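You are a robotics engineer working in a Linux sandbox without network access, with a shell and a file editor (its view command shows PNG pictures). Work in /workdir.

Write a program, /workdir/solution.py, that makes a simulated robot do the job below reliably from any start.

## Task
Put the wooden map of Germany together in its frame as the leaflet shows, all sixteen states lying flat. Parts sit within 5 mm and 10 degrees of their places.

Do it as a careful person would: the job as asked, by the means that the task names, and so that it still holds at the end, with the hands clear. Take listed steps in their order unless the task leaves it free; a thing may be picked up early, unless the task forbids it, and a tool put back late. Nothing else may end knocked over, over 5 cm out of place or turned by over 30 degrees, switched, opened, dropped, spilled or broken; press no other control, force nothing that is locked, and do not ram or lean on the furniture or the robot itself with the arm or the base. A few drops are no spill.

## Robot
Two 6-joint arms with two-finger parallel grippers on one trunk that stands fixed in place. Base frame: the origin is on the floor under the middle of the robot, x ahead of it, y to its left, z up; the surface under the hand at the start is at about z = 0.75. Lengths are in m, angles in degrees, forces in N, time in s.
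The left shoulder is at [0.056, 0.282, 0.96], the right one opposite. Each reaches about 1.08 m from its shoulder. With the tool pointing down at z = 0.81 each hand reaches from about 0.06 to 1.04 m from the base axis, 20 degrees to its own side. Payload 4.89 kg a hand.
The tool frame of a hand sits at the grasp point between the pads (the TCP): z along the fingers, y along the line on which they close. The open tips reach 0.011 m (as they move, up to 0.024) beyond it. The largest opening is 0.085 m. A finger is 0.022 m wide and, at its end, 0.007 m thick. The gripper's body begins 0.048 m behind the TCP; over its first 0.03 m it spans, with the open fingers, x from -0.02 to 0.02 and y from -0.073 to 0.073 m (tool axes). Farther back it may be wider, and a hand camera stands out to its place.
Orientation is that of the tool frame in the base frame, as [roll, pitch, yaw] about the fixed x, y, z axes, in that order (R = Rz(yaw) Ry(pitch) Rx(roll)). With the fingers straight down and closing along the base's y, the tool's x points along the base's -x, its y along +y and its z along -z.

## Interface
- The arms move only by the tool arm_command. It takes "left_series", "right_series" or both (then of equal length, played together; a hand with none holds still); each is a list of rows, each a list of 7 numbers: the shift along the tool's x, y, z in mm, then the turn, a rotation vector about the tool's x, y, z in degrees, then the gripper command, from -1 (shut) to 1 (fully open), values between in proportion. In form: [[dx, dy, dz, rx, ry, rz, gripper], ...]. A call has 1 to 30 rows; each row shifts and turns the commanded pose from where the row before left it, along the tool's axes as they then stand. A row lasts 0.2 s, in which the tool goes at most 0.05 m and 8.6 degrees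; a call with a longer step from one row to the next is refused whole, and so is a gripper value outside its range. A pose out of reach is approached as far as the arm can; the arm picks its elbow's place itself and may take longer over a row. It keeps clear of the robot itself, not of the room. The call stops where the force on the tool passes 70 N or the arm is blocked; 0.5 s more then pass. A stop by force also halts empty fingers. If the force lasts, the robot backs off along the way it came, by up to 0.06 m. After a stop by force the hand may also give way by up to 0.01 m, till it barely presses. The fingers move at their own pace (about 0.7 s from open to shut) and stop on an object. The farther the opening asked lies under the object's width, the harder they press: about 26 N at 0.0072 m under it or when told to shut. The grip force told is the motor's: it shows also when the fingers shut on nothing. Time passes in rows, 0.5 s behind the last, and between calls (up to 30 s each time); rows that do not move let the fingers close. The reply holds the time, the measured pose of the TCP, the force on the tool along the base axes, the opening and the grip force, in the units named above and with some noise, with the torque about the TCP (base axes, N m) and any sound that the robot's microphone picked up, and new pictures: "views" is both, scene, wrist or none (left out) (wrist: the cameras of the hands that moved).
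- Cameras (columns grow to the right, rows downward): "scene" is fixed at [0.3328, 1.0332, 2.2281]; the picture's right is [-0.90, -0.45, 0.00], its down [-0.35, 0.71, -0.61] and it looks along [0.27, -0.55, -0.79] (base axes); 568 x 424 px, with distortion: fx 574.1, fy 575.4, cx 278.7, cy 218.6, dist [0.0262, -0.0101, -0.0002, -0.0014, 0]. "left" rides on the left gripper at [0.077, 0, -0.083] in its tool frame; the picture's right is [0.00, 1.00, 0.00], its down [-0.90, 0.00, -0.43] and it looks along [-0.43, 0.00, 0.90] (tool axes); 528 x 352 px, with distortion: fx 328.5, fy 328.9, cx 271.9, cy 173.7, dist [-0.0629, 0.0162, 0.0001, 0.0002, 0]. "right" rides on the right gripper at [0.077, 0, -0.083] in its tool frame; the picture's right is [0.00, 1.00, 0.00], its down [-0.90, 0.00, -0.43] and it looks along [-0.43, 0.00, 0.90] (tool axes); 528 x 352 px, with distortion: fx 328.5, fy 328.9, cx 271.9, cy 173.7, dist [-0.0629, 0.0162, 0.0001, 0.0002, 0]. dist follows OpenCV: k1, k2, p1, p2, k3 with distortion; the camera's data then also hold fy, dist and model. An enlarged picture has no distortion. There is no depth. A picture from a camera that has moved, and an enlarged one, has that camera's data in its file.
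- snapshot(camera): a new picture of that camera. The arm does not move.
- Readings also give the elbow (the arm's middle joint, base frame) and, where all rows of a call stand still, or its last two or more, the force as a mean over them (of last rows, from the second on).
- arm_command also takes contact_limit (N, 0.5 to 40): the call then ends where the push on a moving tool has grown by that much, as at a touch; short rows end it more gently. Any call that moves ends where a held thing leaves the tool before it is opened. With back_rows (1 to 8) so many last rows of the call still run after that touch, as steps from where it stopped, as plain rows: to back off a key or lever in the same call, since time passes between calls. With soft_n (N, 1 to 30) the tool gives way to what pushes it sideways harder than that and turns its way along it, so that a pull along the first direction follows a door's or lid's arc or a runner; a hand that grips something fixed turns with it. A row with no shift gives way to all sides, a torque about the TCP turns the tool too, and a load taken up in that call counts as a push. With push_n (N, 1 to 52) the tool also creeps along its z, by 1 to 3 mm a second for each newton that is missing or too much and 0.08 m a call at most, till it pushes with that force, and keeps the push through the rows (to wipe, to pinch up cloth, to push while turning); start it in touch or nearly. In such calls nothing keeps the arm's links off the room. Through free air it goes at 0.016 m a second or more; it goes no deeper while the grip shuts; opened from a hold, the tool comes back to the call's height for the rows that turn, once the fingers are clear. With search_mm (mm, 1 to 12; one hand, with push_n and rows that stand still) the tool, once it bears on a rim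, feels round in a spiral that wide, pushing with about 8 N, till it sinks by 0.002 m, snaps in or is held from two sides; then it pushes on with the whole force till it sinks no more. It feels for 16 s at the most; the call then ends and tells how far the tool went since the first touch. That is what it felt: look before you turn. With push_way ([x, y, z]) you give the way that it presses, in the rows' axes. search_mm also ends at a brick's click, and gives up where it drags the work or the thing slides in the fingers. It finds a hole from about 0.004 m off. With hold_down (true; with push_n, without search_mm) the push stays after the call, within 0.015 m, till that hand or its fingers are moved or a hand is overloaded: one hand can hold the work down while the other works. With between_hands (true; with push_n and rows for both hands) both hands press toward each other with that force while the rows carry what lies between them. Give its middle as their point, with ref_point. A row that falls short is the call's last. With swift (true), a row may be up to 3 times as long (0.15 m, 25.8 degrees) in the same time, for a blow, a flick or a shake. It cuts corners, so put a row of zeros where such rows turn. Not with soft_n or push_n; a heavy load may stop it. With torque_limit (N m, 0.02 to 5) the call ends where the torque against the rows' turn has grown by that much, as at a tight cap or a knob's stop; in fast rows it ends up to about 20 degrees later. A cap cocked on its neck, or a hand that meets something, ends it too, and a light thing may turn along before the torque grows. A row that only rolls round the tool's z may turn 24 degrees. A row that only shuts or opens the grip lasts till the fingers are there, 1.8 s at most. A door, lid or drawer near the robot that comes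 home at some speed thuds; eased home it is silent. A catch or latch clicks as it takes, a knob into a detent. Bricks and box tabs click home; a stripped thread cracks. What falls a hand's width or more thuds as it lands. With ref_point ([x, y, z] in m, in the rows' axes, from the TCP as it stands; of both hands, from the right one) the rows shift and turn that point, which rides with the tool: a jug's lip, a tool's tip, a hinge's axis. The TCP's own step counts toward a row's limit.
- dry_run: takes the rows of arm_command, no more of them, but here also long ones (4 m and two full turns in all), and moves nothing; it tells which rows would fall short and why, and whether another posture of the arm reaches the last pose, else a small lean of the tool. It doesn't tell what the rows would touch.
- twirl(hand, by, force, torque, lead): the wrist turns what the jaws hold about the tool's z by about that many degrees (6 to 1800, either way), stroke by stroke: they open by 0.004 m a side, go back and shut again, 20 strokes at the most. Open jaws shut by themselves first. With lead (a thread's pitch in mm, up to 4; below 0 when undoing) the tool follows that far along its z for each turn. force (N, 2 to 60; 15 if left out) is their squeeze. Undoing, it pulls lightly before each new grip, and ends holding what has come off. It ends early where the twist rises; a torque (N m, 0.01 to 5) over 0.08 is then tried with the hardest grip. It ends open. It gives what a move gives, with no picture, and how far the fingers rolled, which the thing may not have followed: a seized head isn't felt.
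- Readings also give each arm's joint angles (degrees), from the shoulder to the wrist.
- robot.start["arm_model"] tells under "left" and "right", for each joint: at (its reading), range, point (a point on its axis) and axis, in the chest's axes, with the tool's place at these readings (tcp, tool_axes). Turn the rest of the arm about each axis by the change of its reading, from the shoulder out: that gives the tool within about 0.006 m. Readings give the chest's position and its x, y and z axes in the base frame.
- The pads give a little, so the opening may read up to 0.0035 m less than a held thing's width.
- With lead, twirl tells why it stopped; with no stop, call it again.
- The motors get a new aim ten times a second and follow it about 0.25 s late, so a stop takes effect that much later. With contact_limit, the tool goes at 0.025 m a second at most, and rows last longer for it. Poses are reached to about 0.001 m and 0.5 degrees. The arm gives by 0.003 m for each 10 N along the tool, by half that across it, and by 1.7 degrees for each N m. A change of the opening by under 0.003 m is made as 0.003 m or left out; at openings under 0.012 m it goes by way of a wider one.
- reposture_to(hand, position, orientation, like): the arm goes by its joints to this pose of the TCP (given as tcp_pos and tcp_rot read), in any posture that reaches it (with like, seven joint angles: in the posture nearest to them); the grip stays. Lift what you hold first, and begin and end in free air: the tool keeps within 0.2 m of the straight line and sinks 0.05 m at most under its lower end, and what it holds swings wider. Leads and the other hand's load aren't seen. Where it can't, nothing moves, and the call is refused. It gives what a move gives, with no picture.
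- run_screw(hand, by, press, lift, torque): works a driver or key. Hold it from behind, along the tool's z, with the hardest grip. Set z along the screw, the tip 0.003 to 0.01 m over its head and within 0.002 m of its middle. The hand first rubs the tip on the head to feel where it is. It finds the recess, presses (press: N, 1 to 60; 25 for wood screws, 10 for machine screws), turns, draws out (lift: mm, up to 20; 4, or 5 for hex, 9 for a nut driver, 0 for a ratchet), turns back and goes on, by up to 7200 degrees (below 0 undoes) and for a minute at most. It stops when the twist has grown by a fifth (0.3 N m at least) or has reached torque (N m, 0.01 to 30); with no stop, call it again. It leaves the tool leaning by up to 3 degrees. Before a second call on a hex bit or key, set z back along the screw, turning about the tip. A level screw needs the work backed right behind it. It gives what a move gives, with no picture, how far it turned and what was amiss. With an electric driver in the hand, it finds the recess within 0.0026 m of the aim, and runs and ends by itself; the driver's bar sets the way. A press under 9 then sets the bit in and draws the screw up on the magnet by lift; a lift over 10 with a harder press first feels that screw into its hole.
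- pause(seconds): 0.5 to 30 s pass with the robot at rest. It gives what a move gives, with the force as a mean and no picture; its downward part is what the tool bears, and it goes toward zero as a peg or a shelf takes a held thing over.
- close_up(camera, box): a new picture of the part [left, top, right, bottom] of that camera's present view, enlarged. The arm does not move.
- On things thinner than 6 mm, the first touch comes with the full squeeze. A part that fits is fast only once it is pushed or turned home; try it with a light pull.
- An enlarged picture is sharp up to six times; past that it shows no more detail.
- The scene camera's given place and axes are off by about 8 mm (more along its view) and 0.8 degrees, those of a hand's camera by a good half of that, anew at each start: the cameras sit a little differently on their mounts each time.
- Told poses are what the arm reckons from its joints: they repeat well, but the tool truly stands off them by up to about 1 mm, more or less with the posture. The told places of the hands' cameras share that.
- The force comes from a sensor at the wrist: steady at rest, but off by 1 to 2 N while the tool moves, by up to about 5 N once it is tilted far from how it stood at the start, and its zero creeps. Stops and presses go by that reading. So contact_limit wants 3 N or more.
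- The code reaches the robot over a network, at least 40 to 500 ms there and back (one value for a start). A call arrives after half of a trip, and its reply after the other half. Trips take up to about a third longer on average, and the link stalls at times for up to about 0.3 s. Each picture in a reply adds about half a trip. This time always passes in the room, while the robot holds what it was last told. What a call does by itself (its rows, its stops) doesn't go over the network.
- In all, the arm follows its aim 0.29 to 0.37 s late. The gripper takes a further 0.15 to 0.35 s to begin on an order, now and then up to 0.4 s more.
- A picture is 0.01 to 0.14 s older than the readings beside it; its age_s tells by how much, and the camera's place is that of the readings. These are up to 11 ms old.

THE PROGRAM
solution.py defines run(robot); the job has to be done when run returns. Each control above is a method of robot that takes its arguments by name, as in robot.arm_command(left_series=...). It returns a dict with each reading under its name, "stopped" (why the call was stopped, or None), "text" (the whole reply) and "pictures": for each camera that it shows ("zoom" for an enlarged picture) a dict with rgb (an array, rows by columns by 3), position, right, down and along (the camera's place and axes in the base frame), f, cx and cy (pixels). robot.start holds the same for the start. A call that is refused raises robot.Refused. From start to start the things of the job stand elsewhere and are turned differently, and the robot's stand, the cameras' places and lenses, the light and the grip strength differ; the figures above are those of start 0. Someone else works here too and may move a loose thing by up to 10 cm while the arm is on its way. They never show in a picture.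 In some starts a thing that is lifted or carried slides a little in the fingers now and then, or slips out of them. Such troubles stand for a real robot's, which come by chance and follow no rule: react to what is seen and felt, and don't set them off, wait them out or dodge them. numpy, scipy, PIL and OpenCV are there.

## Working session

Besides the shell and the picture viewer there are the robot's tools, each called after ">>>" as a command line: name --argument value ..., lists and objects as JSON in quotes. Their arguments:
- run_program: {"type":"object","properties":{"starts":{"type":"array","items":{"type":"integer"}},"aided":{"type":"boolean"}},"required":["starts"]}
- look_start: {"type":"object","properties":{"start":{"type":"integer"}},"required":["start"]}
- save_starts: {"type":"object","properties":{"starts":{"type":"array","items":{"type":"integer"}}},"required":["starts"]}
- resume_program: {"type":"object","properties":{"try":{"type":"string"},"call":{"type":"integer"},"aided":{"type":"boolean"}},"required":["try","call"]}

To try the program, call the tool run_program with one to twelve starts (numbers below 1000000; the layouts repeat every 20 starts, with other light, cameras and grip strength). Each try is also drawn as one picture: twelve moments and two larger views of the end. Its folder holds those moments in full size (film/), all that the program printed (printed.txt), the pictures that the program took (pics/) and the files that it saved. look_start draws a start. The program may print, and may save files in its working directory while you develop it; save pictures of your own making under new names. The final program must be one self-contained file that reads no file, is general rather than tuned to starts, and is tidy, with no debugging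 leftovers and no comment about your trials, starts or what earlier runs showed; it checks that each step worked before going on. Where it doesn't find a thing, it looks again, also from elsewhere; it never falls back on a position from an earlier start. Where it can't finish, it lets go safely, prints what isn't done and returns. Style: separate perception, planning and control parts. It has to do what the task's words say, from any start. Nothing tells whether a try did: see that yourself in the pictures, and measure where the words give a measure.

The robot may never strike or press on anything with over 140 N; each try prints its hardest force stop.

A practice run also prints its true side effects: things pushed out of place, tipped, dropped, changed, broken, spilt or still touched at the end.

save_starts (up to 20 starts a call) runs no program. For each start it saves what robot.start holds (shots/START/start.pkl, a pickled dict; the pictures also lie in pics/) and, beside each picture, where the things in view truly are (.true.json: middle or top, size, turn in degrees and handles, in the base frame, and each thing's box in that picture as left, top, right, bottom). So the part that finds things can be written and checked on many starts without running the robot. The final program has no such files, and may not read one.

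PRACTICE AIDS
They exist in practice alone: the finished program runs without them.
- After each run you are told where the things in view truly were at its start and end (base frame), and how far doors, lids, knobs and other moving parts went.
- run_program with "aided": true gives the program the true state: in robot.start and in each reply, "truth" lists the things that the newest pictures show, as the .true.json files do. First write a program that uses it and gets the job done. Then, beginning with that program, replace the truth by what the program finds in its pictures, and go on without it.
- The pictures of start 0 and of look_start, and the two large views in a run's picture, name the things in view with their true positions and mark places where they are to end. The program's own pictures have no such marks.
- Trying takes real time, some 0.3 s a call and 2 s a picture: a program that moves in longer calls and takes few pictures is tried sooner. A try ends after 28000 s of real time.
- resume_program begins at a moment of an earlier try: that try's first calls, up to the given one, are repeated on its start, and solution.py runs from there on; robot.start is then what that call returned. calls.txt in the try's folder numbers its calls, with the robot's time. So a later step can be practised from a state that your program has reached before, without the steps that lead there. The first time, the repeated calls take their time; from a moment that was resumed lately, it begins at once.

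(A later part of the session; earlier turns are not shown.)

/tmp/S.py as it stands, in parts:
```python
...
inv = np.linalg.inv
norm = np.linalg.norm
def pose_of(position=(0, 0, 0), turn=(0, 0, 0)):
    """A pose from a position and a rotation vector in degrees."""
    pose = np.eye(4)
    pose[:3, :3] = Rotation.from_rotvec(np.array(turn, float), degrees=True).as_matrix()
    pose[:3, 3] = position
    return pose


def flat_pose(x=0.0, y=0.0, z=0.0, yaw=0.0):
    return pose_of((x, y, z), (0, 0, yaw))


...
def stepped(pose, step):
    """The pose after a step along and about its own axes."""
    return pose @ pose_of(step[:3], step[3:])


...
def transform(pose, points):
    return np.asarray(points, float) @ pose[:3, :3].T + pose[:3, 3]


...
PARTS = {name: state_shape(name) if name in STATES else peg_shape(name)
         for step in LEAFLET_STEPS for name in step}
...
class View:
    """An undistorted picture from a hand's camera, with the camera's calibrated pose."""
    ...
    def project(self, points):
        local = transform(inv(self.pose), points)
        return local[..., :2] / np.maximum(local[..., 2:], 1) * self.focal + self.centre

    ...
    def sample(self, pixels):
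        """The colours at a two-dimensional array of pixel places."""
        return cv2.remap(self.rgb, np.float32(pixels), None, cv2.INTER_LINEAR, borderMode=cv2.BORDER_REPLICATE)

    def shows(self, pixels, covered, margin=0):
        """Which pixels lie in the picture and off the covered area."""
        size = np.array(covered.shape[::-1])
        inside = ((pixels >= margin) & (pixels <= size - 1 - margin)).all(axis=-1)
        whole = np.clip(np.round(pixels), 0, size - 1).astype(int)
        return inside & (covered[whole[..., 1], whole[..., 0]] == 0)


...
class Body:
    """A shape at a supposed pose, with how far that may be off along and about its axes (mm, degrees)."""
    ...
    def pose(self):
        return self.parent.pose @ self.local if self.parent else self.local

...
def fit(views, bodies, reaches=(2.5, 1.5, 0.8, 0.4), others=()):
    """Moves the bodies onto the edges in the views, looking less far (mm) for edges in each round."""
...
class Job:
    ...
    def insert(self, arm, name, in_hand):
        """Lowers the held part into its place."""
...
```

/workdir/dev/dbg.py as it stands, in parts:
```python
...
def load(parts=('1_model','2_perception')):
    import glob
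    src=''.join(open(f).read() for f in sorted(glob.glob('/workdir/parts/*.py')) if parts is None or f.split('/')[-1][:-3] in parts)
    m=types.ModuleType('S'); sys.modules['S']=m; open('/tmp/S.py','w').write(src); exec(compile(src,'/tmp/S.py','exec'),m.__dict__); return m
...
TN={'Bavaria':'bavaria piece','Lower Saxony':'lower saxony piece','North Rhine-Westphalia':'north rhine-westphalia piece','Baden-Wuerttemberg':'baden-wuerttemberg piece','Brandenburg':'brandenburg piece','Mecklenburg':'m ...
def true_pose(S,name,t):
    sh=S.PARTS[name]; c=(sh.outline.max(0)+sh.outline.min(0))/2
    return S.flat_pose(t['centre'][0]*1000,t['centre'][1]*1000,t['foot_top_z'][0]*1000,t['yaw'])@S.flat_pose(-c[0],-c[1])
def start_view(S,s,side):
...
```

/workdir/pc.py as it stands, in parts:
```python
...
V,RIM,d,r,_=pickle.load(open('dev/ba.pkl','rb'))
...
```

View /workdir/v/a.png

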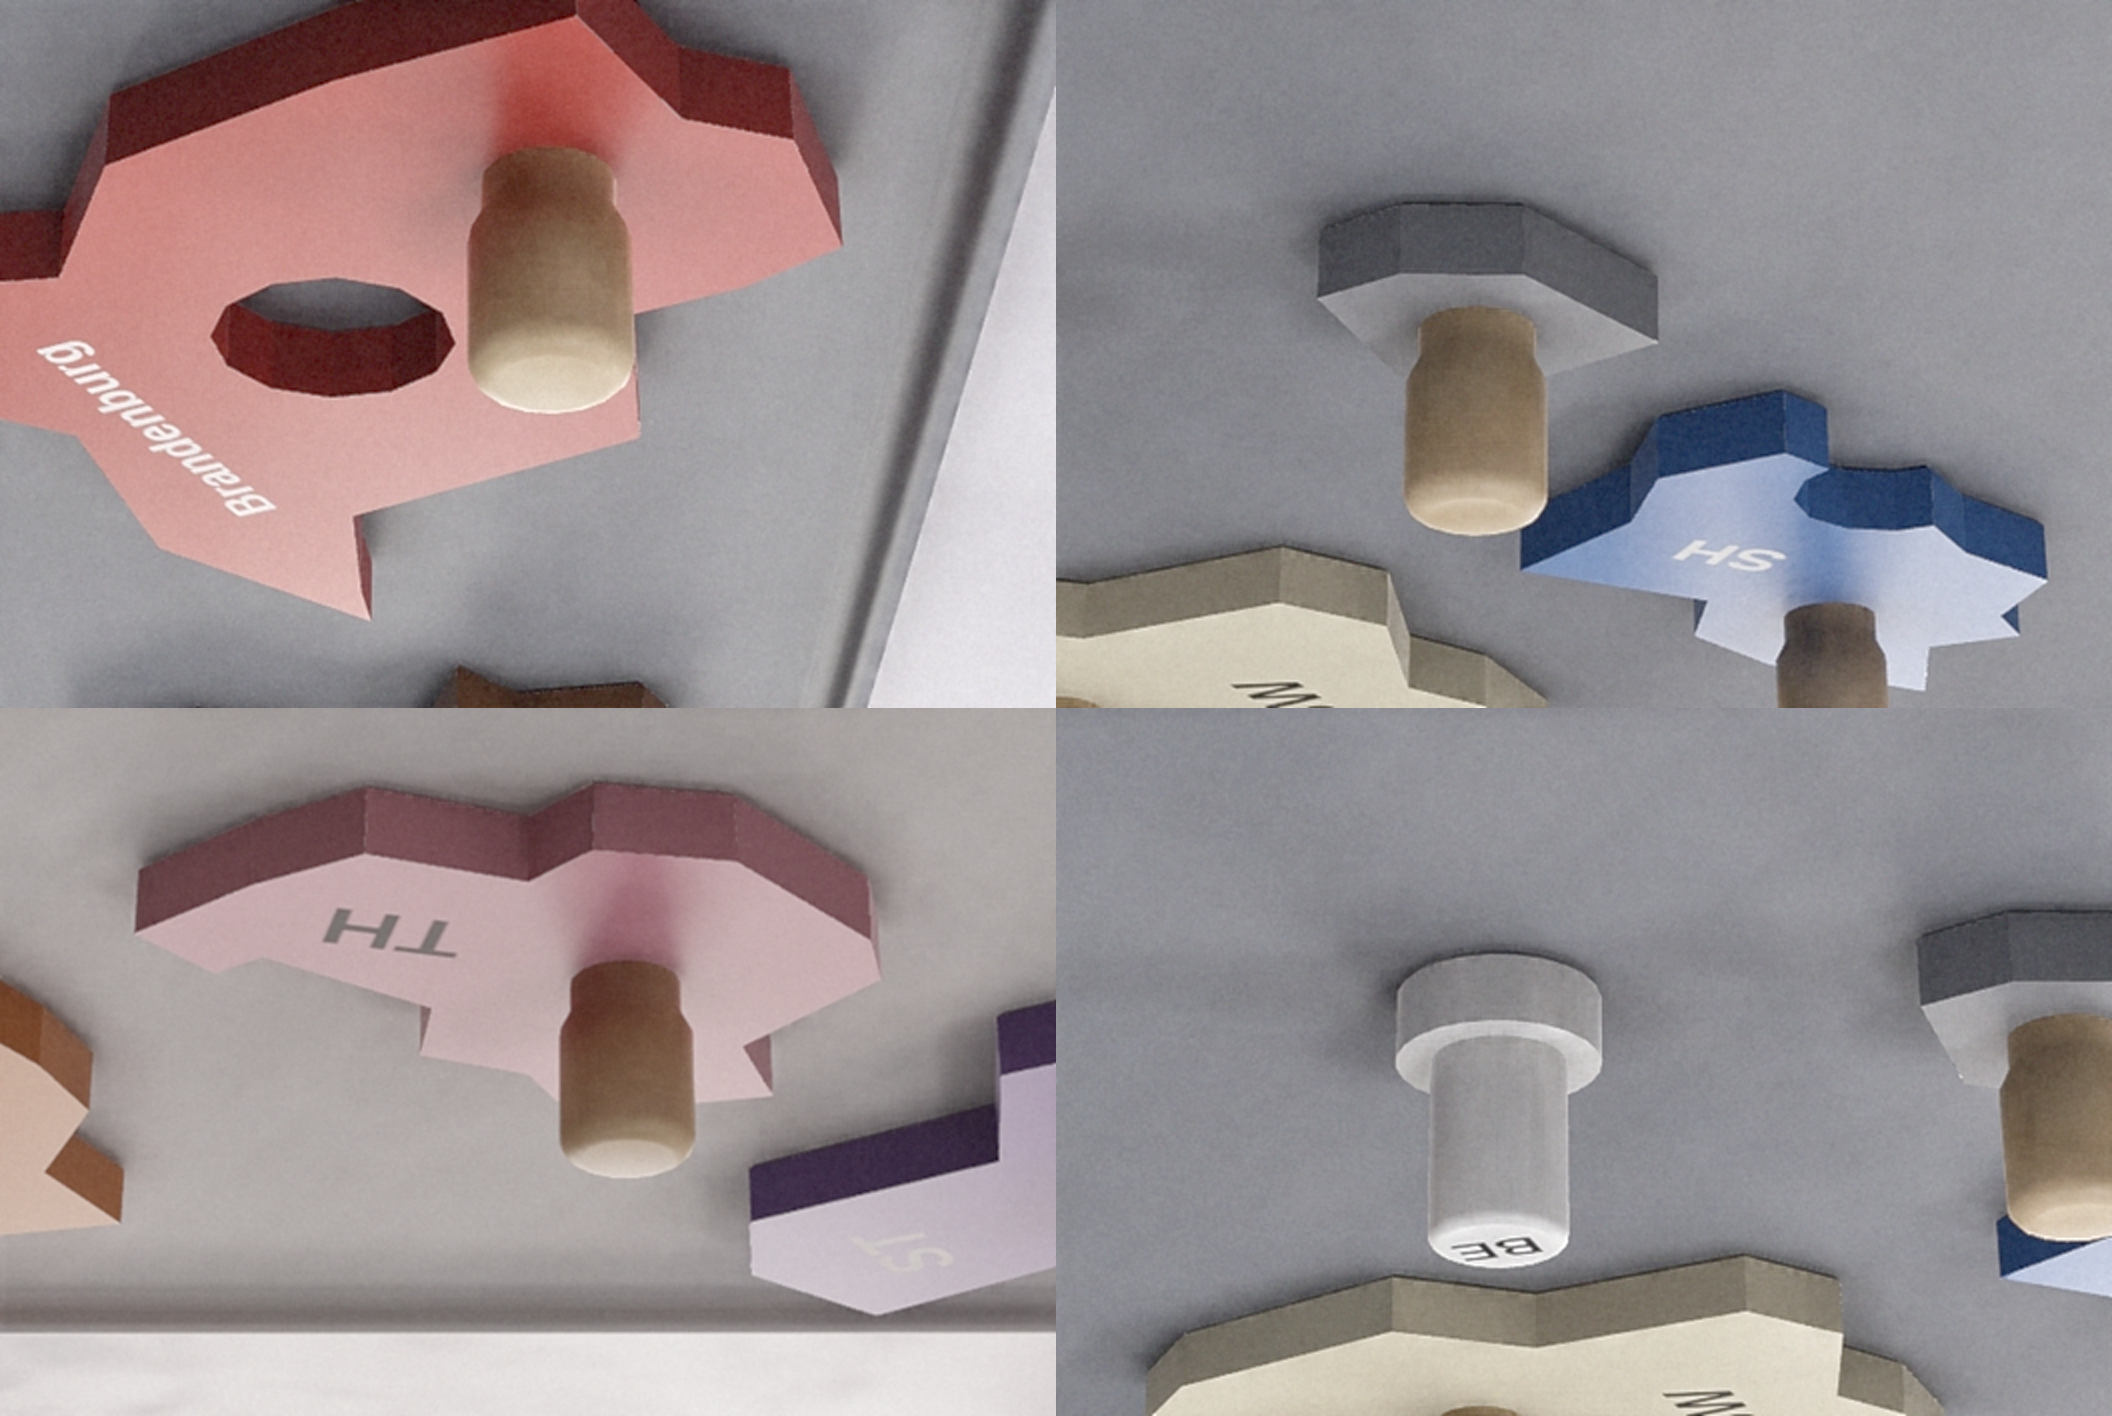

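```bash
cd /workdir && cat > t9.py <<'EOF'
import sys; sys.path.insert(0,'dev')
from dbg import *
import copy
S=load(None); np.set_printoptions(suppress=True,linewidth=200,precision=2)
log=pickle.load(open('/workdir/runs/004_start3/log.pkl','rb'))
def only(shape,keep):
    s=copy.copy(shape)
    for a in('points','outward','kind','wall'): setattr(s,a,getattr(shape,a)[keep])
    return s
_,T=start_view(S,3,'left'); ims=[]
for i,n in ((41,'Brandenburg'),(58,'Saarland'),(58,'Schleswig-Holstein'),(91,'Thuringia'),(60,'Berlin'),(93,'Hamburg')):
    l=log[i]; tool=S.pose_of(l[3]*1000); tool[:3,:3]=l[4]
    corr=S.stepped(np.eye(4),[6.39,-2.54,5.57,-0.22,0.61,0.3] if l[1]=='left' else [2.42,3.86,-8.71,0.45,-0.07,0.18])
    v=S.View(l[2],corr,tool,85); v.fingers[:]=0; sh=S.PARTS[n]
    p=true_pose(S,n,T[TN[n]]) if n in TN else S.flat_pose(691,290.4,754)
    body=S.Body(only(sh,sh.kind==S.BRINK),p,(3,3,3,.1,.1,3)); S.fit([v],[body],(3,2,1.5,1,.6,.4))
    depths=np.arange(4,9.01,0.05)
    P=body.shape.points; N=body.shape.outward; eye=S.transform(S.inv(body.pose),v.pose[:3,3]); d=eye-P; tan=(d*N).sum(1)/d[:,2]; ok=(tan>1.2)&v.shows(v.project(S.transform(body.pose,P-[0,0,7])),v.fingers,4)
    prof=np.stack([v.sample(v.project(S.transform(body.pose,P[ok]-[0,0,z]))[None])[0] for z in depths],1).mean(0)
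    g=np.linalg.norm(np.gradient(np.log(prof+10),axis=0),axis=1)
    # knob silhouette: the height, at radius 5, of the far edge; the radius at z=18
    a0=np.arctan2(-eye[1],-eye[0]); zs=np.arange(20,27,0.05)
    pr=v.sample(v.project(S.transform(body.pose,np.c_[np.full(len(zs),5*np.cos(a0)),np.full(len(zs),5*np.sin(a0)),zs]))[None])[0]
    pr=S.ndimage.gaussian_filter1d(pr,2,axis=0); rs=np.arange(4,8,0.03); rr=[]
    for a in(a0+np.pi/2,a0-np.pi/2):
        q=S.ndimage.gaussian_filter1d(v.sample(v.project(S.transform(body.pose,np.c_[rs*np.cos(a),rs*np.sin(a),np.full(len(rs),19)]))[None])[0],3,axis=0); rr.append(rs[np.linalg.norm(np.gradient(q,axis=0),axis=1).argmax()])
    print(n,'sup',round(body.support,2),(body.pose-p)[:3,3],'wall',depths[g.argmax()].round(2),'knob far z at r5',zs[np.linalg.norm(np.gradient(pr,axis=0),axis=1).argmax()].round(2),'r',np.round(rr,2),'tan',round(np.hypot(*eye[:2])/(eye[2]-23),2)); print('   ',prof.mean(1)[20:70:3].round())
EOF
python3 t9.py; sed -n 1,80p pc.py | head -90
```

```text
Brandenburg sup 0.99 [ 0.1  -0.41  0.72] wall 7.45 knob far z at r5 22.45 r [6.04 7.06] tan 1.84
    [27. 27. 27. 26. 25. 25. 26. 26. 26. 28. 30. 32. 34. 35. 36. 37. 42.]
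Saarland sup 0.99 [-0.9   0.27  1.93] wall 6.35 knob far z at r5 22.65 r [5.71 6.37] tan 2.62
    [53. 53. 53. 53. 52. 52. 52. 52. 50. 42. 37. 43. 49. 52. 56. 61. 67.]
Schleswig-Holstein sup 1.0 [-0.63 -0.59  1.82] wall 6.65 knob far z at r5 22.35 r [5.41 6.28] tan 3.5
    [44. 46. 47. 48. 48. 48. 47. 46. 45. 42. 43. 50. 58. 61. 62. 64. 67.]
Thuringia sup 1.0 [-1.29  0.    1.49] wall 6.6 knob far z at r5 22.7 r [6.1 5.8] tan 2.36
    [50. 50. 50. 50. 49. 49. 49. 49. 50. 50. 52. 58. 62. 66. 71. 77. 83.]
Berlin sup 0.98 [-0.38 -0.1   1.3 ] wall 6.3 knob far z at r5 21.15 r [6.07 6.04] tan 2.66
    [102. 102. 101. 101. 101. 101. 102. 103.  84.  53.  42.  48.  55.  59.  64.  71.  77.]
Hamburg sup 1.0 [ 0.74 -0.21  0.57] wall 6.25 knob far z at r5 23.25 r [5.89 5.98] tan 2.35
    [32. 32. 32. 32. 32. 31. 31. 33. 38. 45. 53. 61. 69. 73. 77. 84. 90.]
import sys; sys.path.insert(0,'dev')
from graph import *
import pickle,cv2,json
from scipy import ndimage as ni
from scipy.optimize import least_squares
from scipy.spatial.transform import Rotation as Rot
from st import stitch,l
V,RIM,d,r,_=pickle.load(open('dev/ba.pkl','rb'))
names=dict(BY='bavaria',NI='lower saxony',NW='north rhine-westphalia',BW='baden-wuerttemberg',BB='brandenburg',MV='mecklenburg',ST='saxony-anhalt',HE='hesse',RP='rhineland-palatinate',SN='saxony',TH='thuringia',SH='schleswig-holstein',SL='saarland')
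T={t['name']:t for t in json.load(open('shots/3/pics/000_scene.true.json'))['things']}
def poly(k,gf,gp):
    W=V.copy(); W[:69]=offset(RIM,-gf); return offset(W[ST[k]],-gp)
tiles=[];res_all={}
for k,n in names.items():
    ps=[x[2] for x in l if x[0]==n+' piece']; t=T[n+' piece']
    im,K,R,c=stitch(ps,1600,(0.33,0.33)); 
    lab=ni.gaussian_filter(im.astype(float),(0.8,0.8,0))
    P0=poly(k,0.5,0.5); ctr=(P0.max(0)+P0.min(0))/2; ztop=t['foot_top_z'][0]+0.006
    def pr(x,P,z=0):
        a=np.radians(x[2]); Q=(P-ctr)@np.array([[np.cos(a),np.sin(a)],[-np.sin(a),np.cos(a)]])+x[:2]
        q=(np.c_[Q/1000,np.full(len(Q),ztop+(x[3]+z)/1000)]-c)@R.T
        return q[:,:2]/q[:,2:]*K[0,0]+K[:2,2]
    x=np.array([t['centre'][0]*1000,t['centre'][1]*1000,t['yaw'],0,0.5,0.5]); x00=x.copy()
    def samples(x):
        P=poly(k,x[4],x[5]); ids=[];pts=[]
        for i in range(len(P)):
            a,b=P[i],P[(i+1)%len(P)]; L=np.linalg.norm(b-a)
            if HH in(ST[k][i],ST[k][(i+1)%len(P)]): continue
            for s in np.arange(1.2,L-1.2,0.5): ids.append(i);pts.append(a+(b-a)*s/L)
        return np.array(ids),np.array(pts)
    G=np.sqrt(sum(ni.gaussian_gradient_magnitude(lab[...,j],1.5)**2 for j in range(3)))
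    ids,pts=samples(x); best=None
    Gb=ni.gaussian_filter(G,2)
    cs=[]
    for a in np.arange(-14,14,0.7):
        for b in np.arange(-14,14,0.7):
            for w in(-2,-1,0,1,2):
              for h in (0,4):
                y=x+[a,b,w,h,0,0]; u=pr(y,pts[::4]); cs.append((np.sqrt(Gb[u[:,1].astype(int).clip(0,1055),u[:,0].astype(int).clip(0,1055)]).mean(),a,b,w,h))
    _,a,b,w,h=max(cs); x=x+[a,b,w,h,0,0]
    for w in(8,5,3,2):
        ids,pts=samples(x); E=pr(x,poly(k,x[4],x[5])); dd=np.roll(E,-1,0)-E; dd/=np.linalg.norm(dd,axis=1)[:,None]; nn=np.stack([-dd[:,1],dd[:,0]],1)[ids]
        u=pr(x,pts); o=np.arange(-w-3,w+3.01,0.25); q=u[:,None]+o[None,:,None]*nn[:,None]
        g=np.sqrt(sum(ni.gaussian_filter1d(ni.map_coordinates(lab[...,j],[q[...,1],q[...,0]],order=1),3,axis=1,order=1)**2 for j in range(3)))
        g[:,:12]=0;g[:,-12:]=0; m=u+o[g.argmax(1)][:,None]*nn
        def f(x):
            E=pr(x,poly(k,x[4],x[5])); dd=np.roll(E,-1,0)-E; dd/=np.linalg.norm(dd,axis=1)[:,None]
            return np.r_[((m-E[ids])*np.stack([-dd[:,1],dd[:,0]],1)[ids]).sum(1),(x[4]-0.5)*0.1]
        x=least_squares(f,x,loss='cauchy',f_scale=0.4).x
    rr=f(x)[:-1]; em=[np.median(rr[ids==i])*0.15 for i in np.unique(ids)]
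    # knob top: circle search
    th=np.linspace(0,2*np.pi,60,endpoint=False); C=np.stack([np.cos(th),np.sin(th)],1)
    cs=[]
    for a in np.arange(P0[:,0].min()+6,P0[:,0].max()-6,0.7):
        for b in np.arange(P0[:,1].min()+6,P0[:,1].max()-6,0.7):
            u=pr(x,np.array([a,b])+6*C,16); cs.append((np.sqrt(Gb[u[:,1].astype(int).clip(0,1055),u[:,0].astype(int).clip(0,1055)]).mean(),a,b))
    kn=np.array(max(c for c in cs if k!='BW' or (-105<c[2]<-75 and -45<c[1]<-15))[1:])
    from scipy.optimize import minimize
    def fk(p): u=pr(x,p[:2]+p[2]*C,16.5); return -np.sqrt(ni.map_coordinates(G,[u[:,1],u[:,0]],order=1)).mean()
    kk=minimize(fk,np.r_[kn,6],method='Nelder-Mead',options=dict(initial_simplex=np.r_[kn,6]+np.vstack([np.zeros(3),0.3*np.eye(3)]))).x
    print(k,'d',(x-x00)[:4].round(2),'gf %.2f gp %.2f'%(x[4],x[5]),'med',np.median(abs(rr)).round(2),'edge max mm',np.abs(em).max().round(2),'size',np.ptp(P0,axis=0).round(1),t['size'],'knob',kk.round(2))
    for kk2,cc in (('BB',BE),('NI',HB),('NI',HH),('SH',HH)):
        if kk2==k:
            a=np.arange(12)*np.pi/6+np.pi/12; rs=np.arange(8,11.5,0.02); out=[]
            for aa in a:
                u=pr(x,V[cc]+rs[:,None]*[np.cos(aa),np.sin(aa)]); g=ni.map_coordinates(G,[u[:,1],u[:,0]],order=1); out.append(round(float(rs[g.argmax()]),2))
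            print('   hole apothem',cc,out)
    for kk2,cc in (('BB',V[BE]),('NI',V[HB]),('NI',V[HH]),('SH',V[HH]),('BW',np.array([-35,-92]))):
        if kk2==k:
            X,Y=np.meshgrid(np.arange(-200,200)/10,-np.arange(-200,200)/10); u=pr(x,cc+np.c_[X.ravel(),Y.ravel()])
            o=cv2.remap(im,u[:,0].reshape(400,400).astype('f4'),u[:,1].reshape(400,400).astype('f4'),2); o=(255*(o/255)**0.7).astype('u1')
            cv2.circle(o,(200,200),100,(255,255,0)); cv2.imwrite(f'v/h_{k}{int(cc[0])}.png',o[:,:,::-1])
    res_all[k]=(x,kk)
    o=im.copy(); cv2.polylines(o,[(pr(x,poly(k,x[4],x[5]))*16).astype(np.int32)],True,(255,255,0),1,cv2.LINE_AA,4); cv2.polylines(o,[(pr(x,kk[:2]+kk[2]*C,16.5)*16).astype(np.int32)],True,(0,255,0),1,cv2.LINE_AA,4)
    cv2.imwrite(f'v/p_{k}.png',o[:,:,::-1])
pickle.dump(res_all,open('dev/pc.pkl','wb'))

for n,dz in (('berlin peg',6.1),('hamburg peg',-7.8),('bremen peg',-7.8)):
    p=[x[2] for x in l if x[0]==n][0]; im=p['rgb'].astype(float)
    G=np.sqrt(sum(ni.gaussian_gradient_magnitude(im[...,j],1.2)**2 for j in range(3)))
```

```bash
cd /workdir && ls && cat build.sh && wc -l parts/* dev/* && cat parts/1_model.py
```

```text
ba.py
build.sh
dev
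gen_model.py
mm.py
mont.py
orth.py
parts
pc.py
pics
reach.py
rect.py
runs
sh.py
shots
solution.py
st.py
st2.py
start0
sv.py
t1.py
t2.py
t3.py
t4.py
t5.py
t6.py
t7.py
t8.py
t9.py
tr.py
v
#!/bin/bash
cd /workdir; cat parts/*.py > solution.py
if [ "$1" = dev ]; then cat dev/hook.py >> solution.py; fi
python3 -c "import ast;ast.parse(open('/workdir/solution.py').read())"; wc -l solution.py
     306 parts/1_model.py
     457 parts/2_perception.py
     217 parts/3_planning.py
     113 parts/4_control.py
     296 parts/5_job.py
      22 dev/ba.pkl
      32 dev/base.py
      50 dev/dbg.py
   75411 dev/f0.pkl
   44988 dev/f1.pkl
   76515 dev/f2.pkl
   10345 dev/frame0.pkl
    8201 dev/frame1.pkl
      29 dev/graph.py
      72 dev/hook.py
       1 dev/pc.pkl
  217055 total
"""Puts the wooden map of Germany together in its frame, in the order of the leaflet.

The hand cameras are calibrated on the frame's engraved borders. Each part is found by its outline and
colour, taken by its knob, measured in the fingers against the frame and its neighbours, lowered in
small steps with an eye on the force, and checked once it is let go.

Sections: geometry, the puzzle, perception, planning, control, the job.
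Lengths are in mm and poses are 4 x 4 matrices in the robot's base frame, unless said otherwise.
"""
from dataclasses import dataclass
from itertools import product

import cv2
import numpy as np
from scipy import ndimage
from scipy.optimize import least_squares, minimize
from scipy.spatial.transform import Rotation

# ======================================================================================================
# Geometry
# ======================================================================================================

inv = np.linalg.inv
norm = np.linalg.norm


def pose_of(position=(0, 0, 0), turn=(0, 0, 0)):
    """A pose from a position and a rotation vector in degrees."""
    pose = np.eye(4)
    pose[:3, :3] = Rotation.from_rotvec(np.array(turn, float), degrees=True).as_matrix()
    pose[:3, 3] = position
    return pose


def flat_pose(x=0.0, y=0.0, z=0.0, yaw=0.0):
    return pose_of((x, y, z), (0, 0, yaw))


def step_of(pose):
    """The six numbers of a pose: its position and its rotation vector in degrees."""
    return np.r_[pose[:3, 3], Rotation.from_matrix(pose[:3, :3]).as_rotvec(degrees=True)]


def stepped(pose, step):
    """The pose after a step along and about its own axes."""
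    return pose @ pose_of(step[:3], step[3:])


def shifted(pose, shift):
    return pose_of(shift) @ pose


def raised(pose, height):
    return shifted(pose, (0, 0, height))


def transform(pose, points):
    return np.asarray(points, float) @ pose[:3, :3].T + pose[:3, 3]


def yaw_of(pose):
    return np.degrees(np.arctan2(pose[1, 0], pose[0, 0]))


def lean_of(pose):
    """The angle between the pose's z axis and the z axis that it is told in."""
    return np.degrees(np.arccos(np.clip(pose[2, 2], -1, 1)))


def wrap(angle):
    return (angle + 180) % 360 - 180


def at_height(points, z):
    return np.c_[points, np.full(len(points), z, float)]


def circle(radius, count, centre=(0, 0)):
    """A regular polygon, clockwise."""
    angles = -2 * np.pi * np.arange(count) / count
    return np.asarray(centre) + radius * np.c_[np.cos(angles), np.sin(angles)]


def grown(polygon, distance):
    """A clockwise polygon with all its sides moved outward."""
    sides = np.roll(polygon, -1, axis=0) - polygon
    normals = np.c_[-sides[:, 1], sides[:, 0]] / norm(sides, axis=1)[:, None]
    before = np.roll(normals, 1, axis=0)
    return polygon + distance * (normals + before) / (1 + (normals * before).sum(axis=1))[:, None]


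def sides_of(polygon):
    return list(zip(polygon, np.roll(polygon, -1, axis=0)))


def dotted(segments, spacing, margin=1.0):
    """Points along line segments, off their ends, and the normals to their left."""
    points, normals = [], []
    for start, end in segments:
        length = norm(end - start)
        along = (end - start) / length
        free = max(length - 2 * margin, 0)
        count = max(1, round(free / spacing))
        for offset in (length - free) / 2 + free * (np.arange(count) + 0.5) / count:
            points.append(start + offset * along)
            normals.append((-along[1], along[0]))
    return np.array(points), np.array(normals)


def depth_in(polygon, points):
    """How far each point lies inside a polygon; negative outside."""
    contour = np.float32(polygon).reshape(-1, 1, 2)
    return np.array([cv2.pointPolygonTest(contour, (float(x), float(y)), True) for x, y in points])


def box_corners(*ranges):
    return np.array(list(product(*ranges)), float)


# ======================================================================================================
# The puzzle
#
# Map coordinates: the origin is the middle of the frame's top face, x east, y north. A part's own
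# coordinates have the same axes, with the origin in its underside, beneath the knob.
# ======================================================================================================

TABLE_HEIGHT = 750.0
FRAME_SIZE = (260.0, 330.0, 13.0)
RECESS_DEPTH = 5.0
PLATE_THICKNESS = 6.0
PART_HEIGHT = 24.0
KNOB_RADIUS = 6.0
PEG_RADIUS = 9.0
HOLE_RADIUS = 10.0
HALF_GAP = 0.5

# Corners of the borders; the first OUTER_CORNERS of them run clockwise round the country.
OUTER_CORNERS = 69
CORNERS = np.array([
    (-46.08, 149.99), (-23.93, 148.07), (-11.51, 142.16), (-7.78, 131.07), (14.57, 130.24), (9.73, 112.49),
    (24.75, 112.47), (30.92, 120.39), (41.07, 122.40), (50.99, 132.98), (65.76, 131.05), (72.00, 140.41),
    (80.60, 130.28), (78.13, 120.02), (93.12, 111.30), (98.08, 88.13), (91.81, 69.90), (103.81, 57.99),
    (106.05, 37.51), (105.54, 18.51), (113.75, 5.85), (108.09, -9.76), (96.63, -6.04), (75.86, -17.64),
    (62.32, -26.64), (45.77, -35.53), (50.76, -45.42), (49.51, -55.25), (60.62, -68.97), (84.07, -92.21),
    (57.80, -117.49), (64.46, -141.32), (43.40, -135.08), (15.97, -146.10), (1.01, -140.97),
    (-6.37, -149.99), (-20.08, -140.19), (-41.32, -133.46), (-51.23, -138.98), (-71.59, -139.40),
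    (-71.13, -118.53), (-64.87, -97.85), (-55.48, -84.09), (-76.15, -78.94), (-84.93, -81.30),
    (-94.81, -77.75), (-101.78, -60.85), (-98.54, -50.48), (-107.97, -40.23), (-101.52, -30.40),
    (-110.54, -13.71), (-113.50, -2.78), (-106.02, 12.71), (-111.67, 27.63), (-92.37, 31.58),
    (-85.39, 45.01), (-93.03, 57.23), (-84.85, 61.23), (-81.12, 85.01), (-85.62, 90.07), (-79.89, 101.87),
    (-61.25, 102.66), (-55.03, 94.78), (-48.27, 98.70), (-46.25, 109.33), (-38.77, 110.58),
    (-40.03, 122.30), (-45.65, 127.53), (-38.29, 134.99), (-26.90, 106.68), (3.48, 89.44), (12.17, 100.80),
    (20.83, 78.78), (45.78, 89.13), (68.13, 83.81), (83.18, 94.81), (28.45, 76.15), (43.18, 69.14),
    (45.80, 39.54), (65.86, 31.49), (65.83, 22.15), (68.17, 12.50), (84.61, 10.44), (90.28, 16.82),
    (43.20, 17.88), (44.47, -0.83), (40.86, -5.16), (24.56, 0.78), (23.50, 11.13), (12.19, 12.52),
    (5.51, 20.88), (2.84, 35.51), (13.84, 41.48), (8.53, 69.11), (-13.11, 11.17), (-21.47, 11.17),
    (-25.79, 21.21), (-25.78, 29.48), (-33.77, 39.48), (-35.16, 54.53), (-50.00, 53.13), (-50.94, 42.07),
    (-61.86, 39.54), (-69.81, 53.21), (-43.80, 10.49), (-48.82, -1.84), (-58.12, -15.80), (-66.15, -7.18),
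    (-78.30, -16.09), (-91.33, -28.57), (-58.84, -31.58), (-65.83, -40.12), (-53.80, -43.44),
    (-50.80, -60.15), (-49.14, -71.35), (-40.14, -66.46), (-33.82, -60.18), (-36.46, -39.43),
    (-23.91, -35.55), (-10.16, -22.82), (-13.80, -15.81), (-6.50, 0.81), (5.86, -33.47), (18.53, -32.42),
    (22.22, -25.82), (36.50, -26.81), (44.33, -18.99), (53.24, -7.15), (-20.25, -52.16), (-8.87, -62.95),
    (-0.16, -94.09), (-11.44, -106.46), (-8.48, -132.18), (-84.84, -55.11), (-76.87, -61.08),
    (-11.48, 95.47), (-40.14, 78.14), (73.15, 55.16),
])

# The border of each state as runs of corners, the place of its knob, and the colour of its paint.
STATES = {
    "Schleswig-Holstein": ("0-5 71-70 135 69 65-68", (-22.8, 130.0), (56, 77, 122)),
    "Mecklenburg": ("5-15 75-72 70-71", (57.0, 109.7), (155, 126, 50)),
    "Brandenburg": ("15-19 83-76 72-75", (86.2, 29.7), (138, 52, 49)),
    "Saxony": ("19-25 125-127 85-84 80-83", (68.2, -3.3), (39, 86, 86)),
    "Bavaria": ("25-36 132-128 116-119 122-125", (23.5, -78.7), (90, 122, 155)),
    "Baden-Wuerttemberg": ("36-42 114-113 115-116 128-132", (-33.9, -91.1), (170, 157, 134)),
    "Rhineland-Palatinate": ("42-43 134-133 46-49 109-106 110-114", (-82.5, -38.1), (102, 70, 54)),
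    "Saarland": ("43-46 133-134", (-87.4, -68.1), (86, 83, 84)),
    "North Rhine-Westphalia": ("49-55 103-96 104-109", (-69.9, 19.6), (152, 86, 48)),
    "Lower Saxony": ("55-65 69 135 70 72 76 93-90 94-103", (-12.0, 55.5), (49, 83, 51)),
    "Saxony-Anhalt": ("76-80 84-93", (30.9, 27.7), (89, 66, 108)),
    "Thuringia": ("90-85 127-122 119-121 94", (8.6, -8.7), (146, 95, 105)),
    "Hesse": ("96-94 121-115 113-110 106-104", (-32.8, -11.5), (160, 136, 104)),
}
# The city states are round pegs: the corner at the middle of each one's hole, and its colour.
CITIES = {
    "Berlin": (137, (165, 163, 163)),
    "Bremen": (136, (36, 33, 32)),
    "Hamburg": (135, (100, 38, 35)),
}
FRAME_COLOUR = (150, 110, 75)
KNOB_COLOUR = (155, 128, 98)

# The leaflet's steps after the frame: the north, the south, the cities.
LEAFLET_STEPS = (
    ("North Rhine-Westphalia", "Saxony-Anhalt", "Brandenburg", "Lower Saxony", "Mecklenburg",
     "Schleswig-Holstein"),
    ("Bavaria", "Baden-Wuerttemberg", "Saarland", "Rhineland-Palatinate", "Hesse", "Thuringia", "Saxony"),
    ("Berlin", "Bremen", "Hamburg"),
)

LINE, BRINK, FOOT, KNOB = range(4)  # an engraved line; a wall's upper edge; its lower edge; a knob's top


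@dataclass
class Shape:
    """What a camera can see of a rigid thing, in the thing's own coordinates."""
    name: str
    outline: np.ndarray   # of its top face, clockwise
    holes: list
    top: float            # height of the top face
    colour: np.ndarray
    points: np.ndarray    # dots on its edges
    outward: np.ndarray   # for each dot, the way off the face
    kind: np.ndarray
    wall: np.ndarray      # for each dot, the way to the other edge of its wall, along z
    home: np.ndarray = None   # a part's place in map coordinates
    is_peg: bool = False

    @property
    def radius(self):
        return norm(self.outline, axis=1).max()

    @property
    def is_small(self):
        return self.radius < 20


def edge_arrays(groups):
    """Joins groups (points, normals, z, kind, wall) into the last four arrays of a Shape."""
    return (np.vstack([at_height(points, z) for points, _, z, _, _ in groups]),
            np.vstack([at_height(normals, 0) for _, normals, _, _, _ in groups]),
            np.concatenate([np.full(len(points), kind) for points, _, _, kind, _ in groups]),
            np.concatenate([np.full(len(points), wall, float) for points, _, _, _, wall in groups]))


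def border_of(state):
    corners = []
    for span in STATES[state][0].split():
        first, _, last = span.partition("-")
        first, last = int(first), int(last or first)
        corners += range(first, last + 1) if last >= first else range(first, last - 1, -1)
    return corners


def city_holes():
    return [circle(HOLE_RADIUS, 12, CORNERS[corner]) for corner, _ in CITIES.values()]


def round_edge(radius, count):
    return circle(radius, count), circle(1.0, count)


def state_shape(name):
    _, knob, colour = STATES[name]
    outline = grown(CORNERS[border_of(name)], -HALF_GAP) - knob
    holes = [hole - knob for hole in city_holes() if depth_in(outline, hole - knob).max() > 0]
    spacing = 0.7 if norm(outline, axis=1).max() < 20 else 1.3
    points, normals = dotted(sides_of(outline), spacing)
    for hole in holes:
        kept = depth_in(hole, points) < -1
        hole_points, hole_normals = dotted(sides_of(hole[::-1]), spacing)
        cut = depth_in(outline, hole_points) > 1
        points = np.vstack([points[kept], hole_points[cut]])
        normals = np.vstack([normals[kept], hole_normals[cut]])
    edges = edge_arrays([(points, normals, PLATE_THICKNESS, BRINK, -PLATE_THICKNESS),
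                         (*round_edge(KNOB_RADIUS - 0.3, 32), PART_HEIGHT - 0.7, KNOB, -15)])
    return Shape(name, outline, holes, PLATE_THICKNESS, np.array(colour, float), *edges,
                 home=flat_pose(*knob, -RECESS_DEPTH))


def peg_shape(name):
    corner, colour = CITIES[name]
    edges = edge_arrays([(*round_edge(PEG_RADIUS, 72), PLATE_THICKNESS, BRINK, -PLATE_THICKNESS),
                         (*round_edge(PEG_RADIUS, 72), 0, FOOT, PLATE_THICKNESS),
                         (*round_edge(KNOB_RADIUS - 0.2, 48), PART_HEIGHT - 0.3, KNOB, -15)])
    return Shape(name, circle(PEG_RADIUS, 24), [], PLATE_THICKNESS, np.array(colour, float), *edges,
                 home=flat_pose(*CORNERS[corner], -RECESS_DEPTH), is_peg=True)


def frame_shape():
    width, length, height = FRAME_SIZE
    outline = np.array([(-1, 1), (1, 1), (1, -1), (-1, -1)]) * (width / 2, length / 2)
    recess = grown(CORNERS[:OUTER_CORNERS], HALF_GAP)
    sides = {side for state in STATES for side in sides_of(border_of(state))}
    shared = [(CORNERS[a], CORNERS[b]) for a, b in sorted(sides) if a < b and (b, a) in sides]
    lines, normals = dotted(shared, 2.0, margin=1.5)
    kept = depth_in(recess, lines) > 6
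    for hole in city_holes():
        kept &= depth_in(hole, lines) < -1.5
    rings = dotted([side for hole in city_holes() for side in sides_of(hole)], 2.0)
    line_height = 0.2 - RECESS_DEPTH
    edges = edge_arrays([(lines[kept], normals[kept], line_height, LINE, 0),
                         (*rings, line_height, LINE, 0),
                         (*dotted(sides_of(recess[::-1]), 1.6), 0, BRINK, -RECESS_DEPTH),
                         (*dotted(sides_of(outline), 3.0, margin=3), 0, BRINK, -height)])
    return Shape("frame", outline, [recess], 0.0, np.array(FRAME_COLOUR, float), *edges)


FRAME = frame_shape()
PARTS = {name: state_shape(name) if name in STATES else peg_shape(name)
         for step in LEAFLET_STEPS for name in step}

# The gripper in its tool frame, with the fingers nearly shut.
FINGER_TIP = 24.7
FINGER_HALF_WIDTH = 11.0
FINGER_THICKNESS = 7.0
POINTING_DOWN = pose_of(turn=(0, 180, 0))
```

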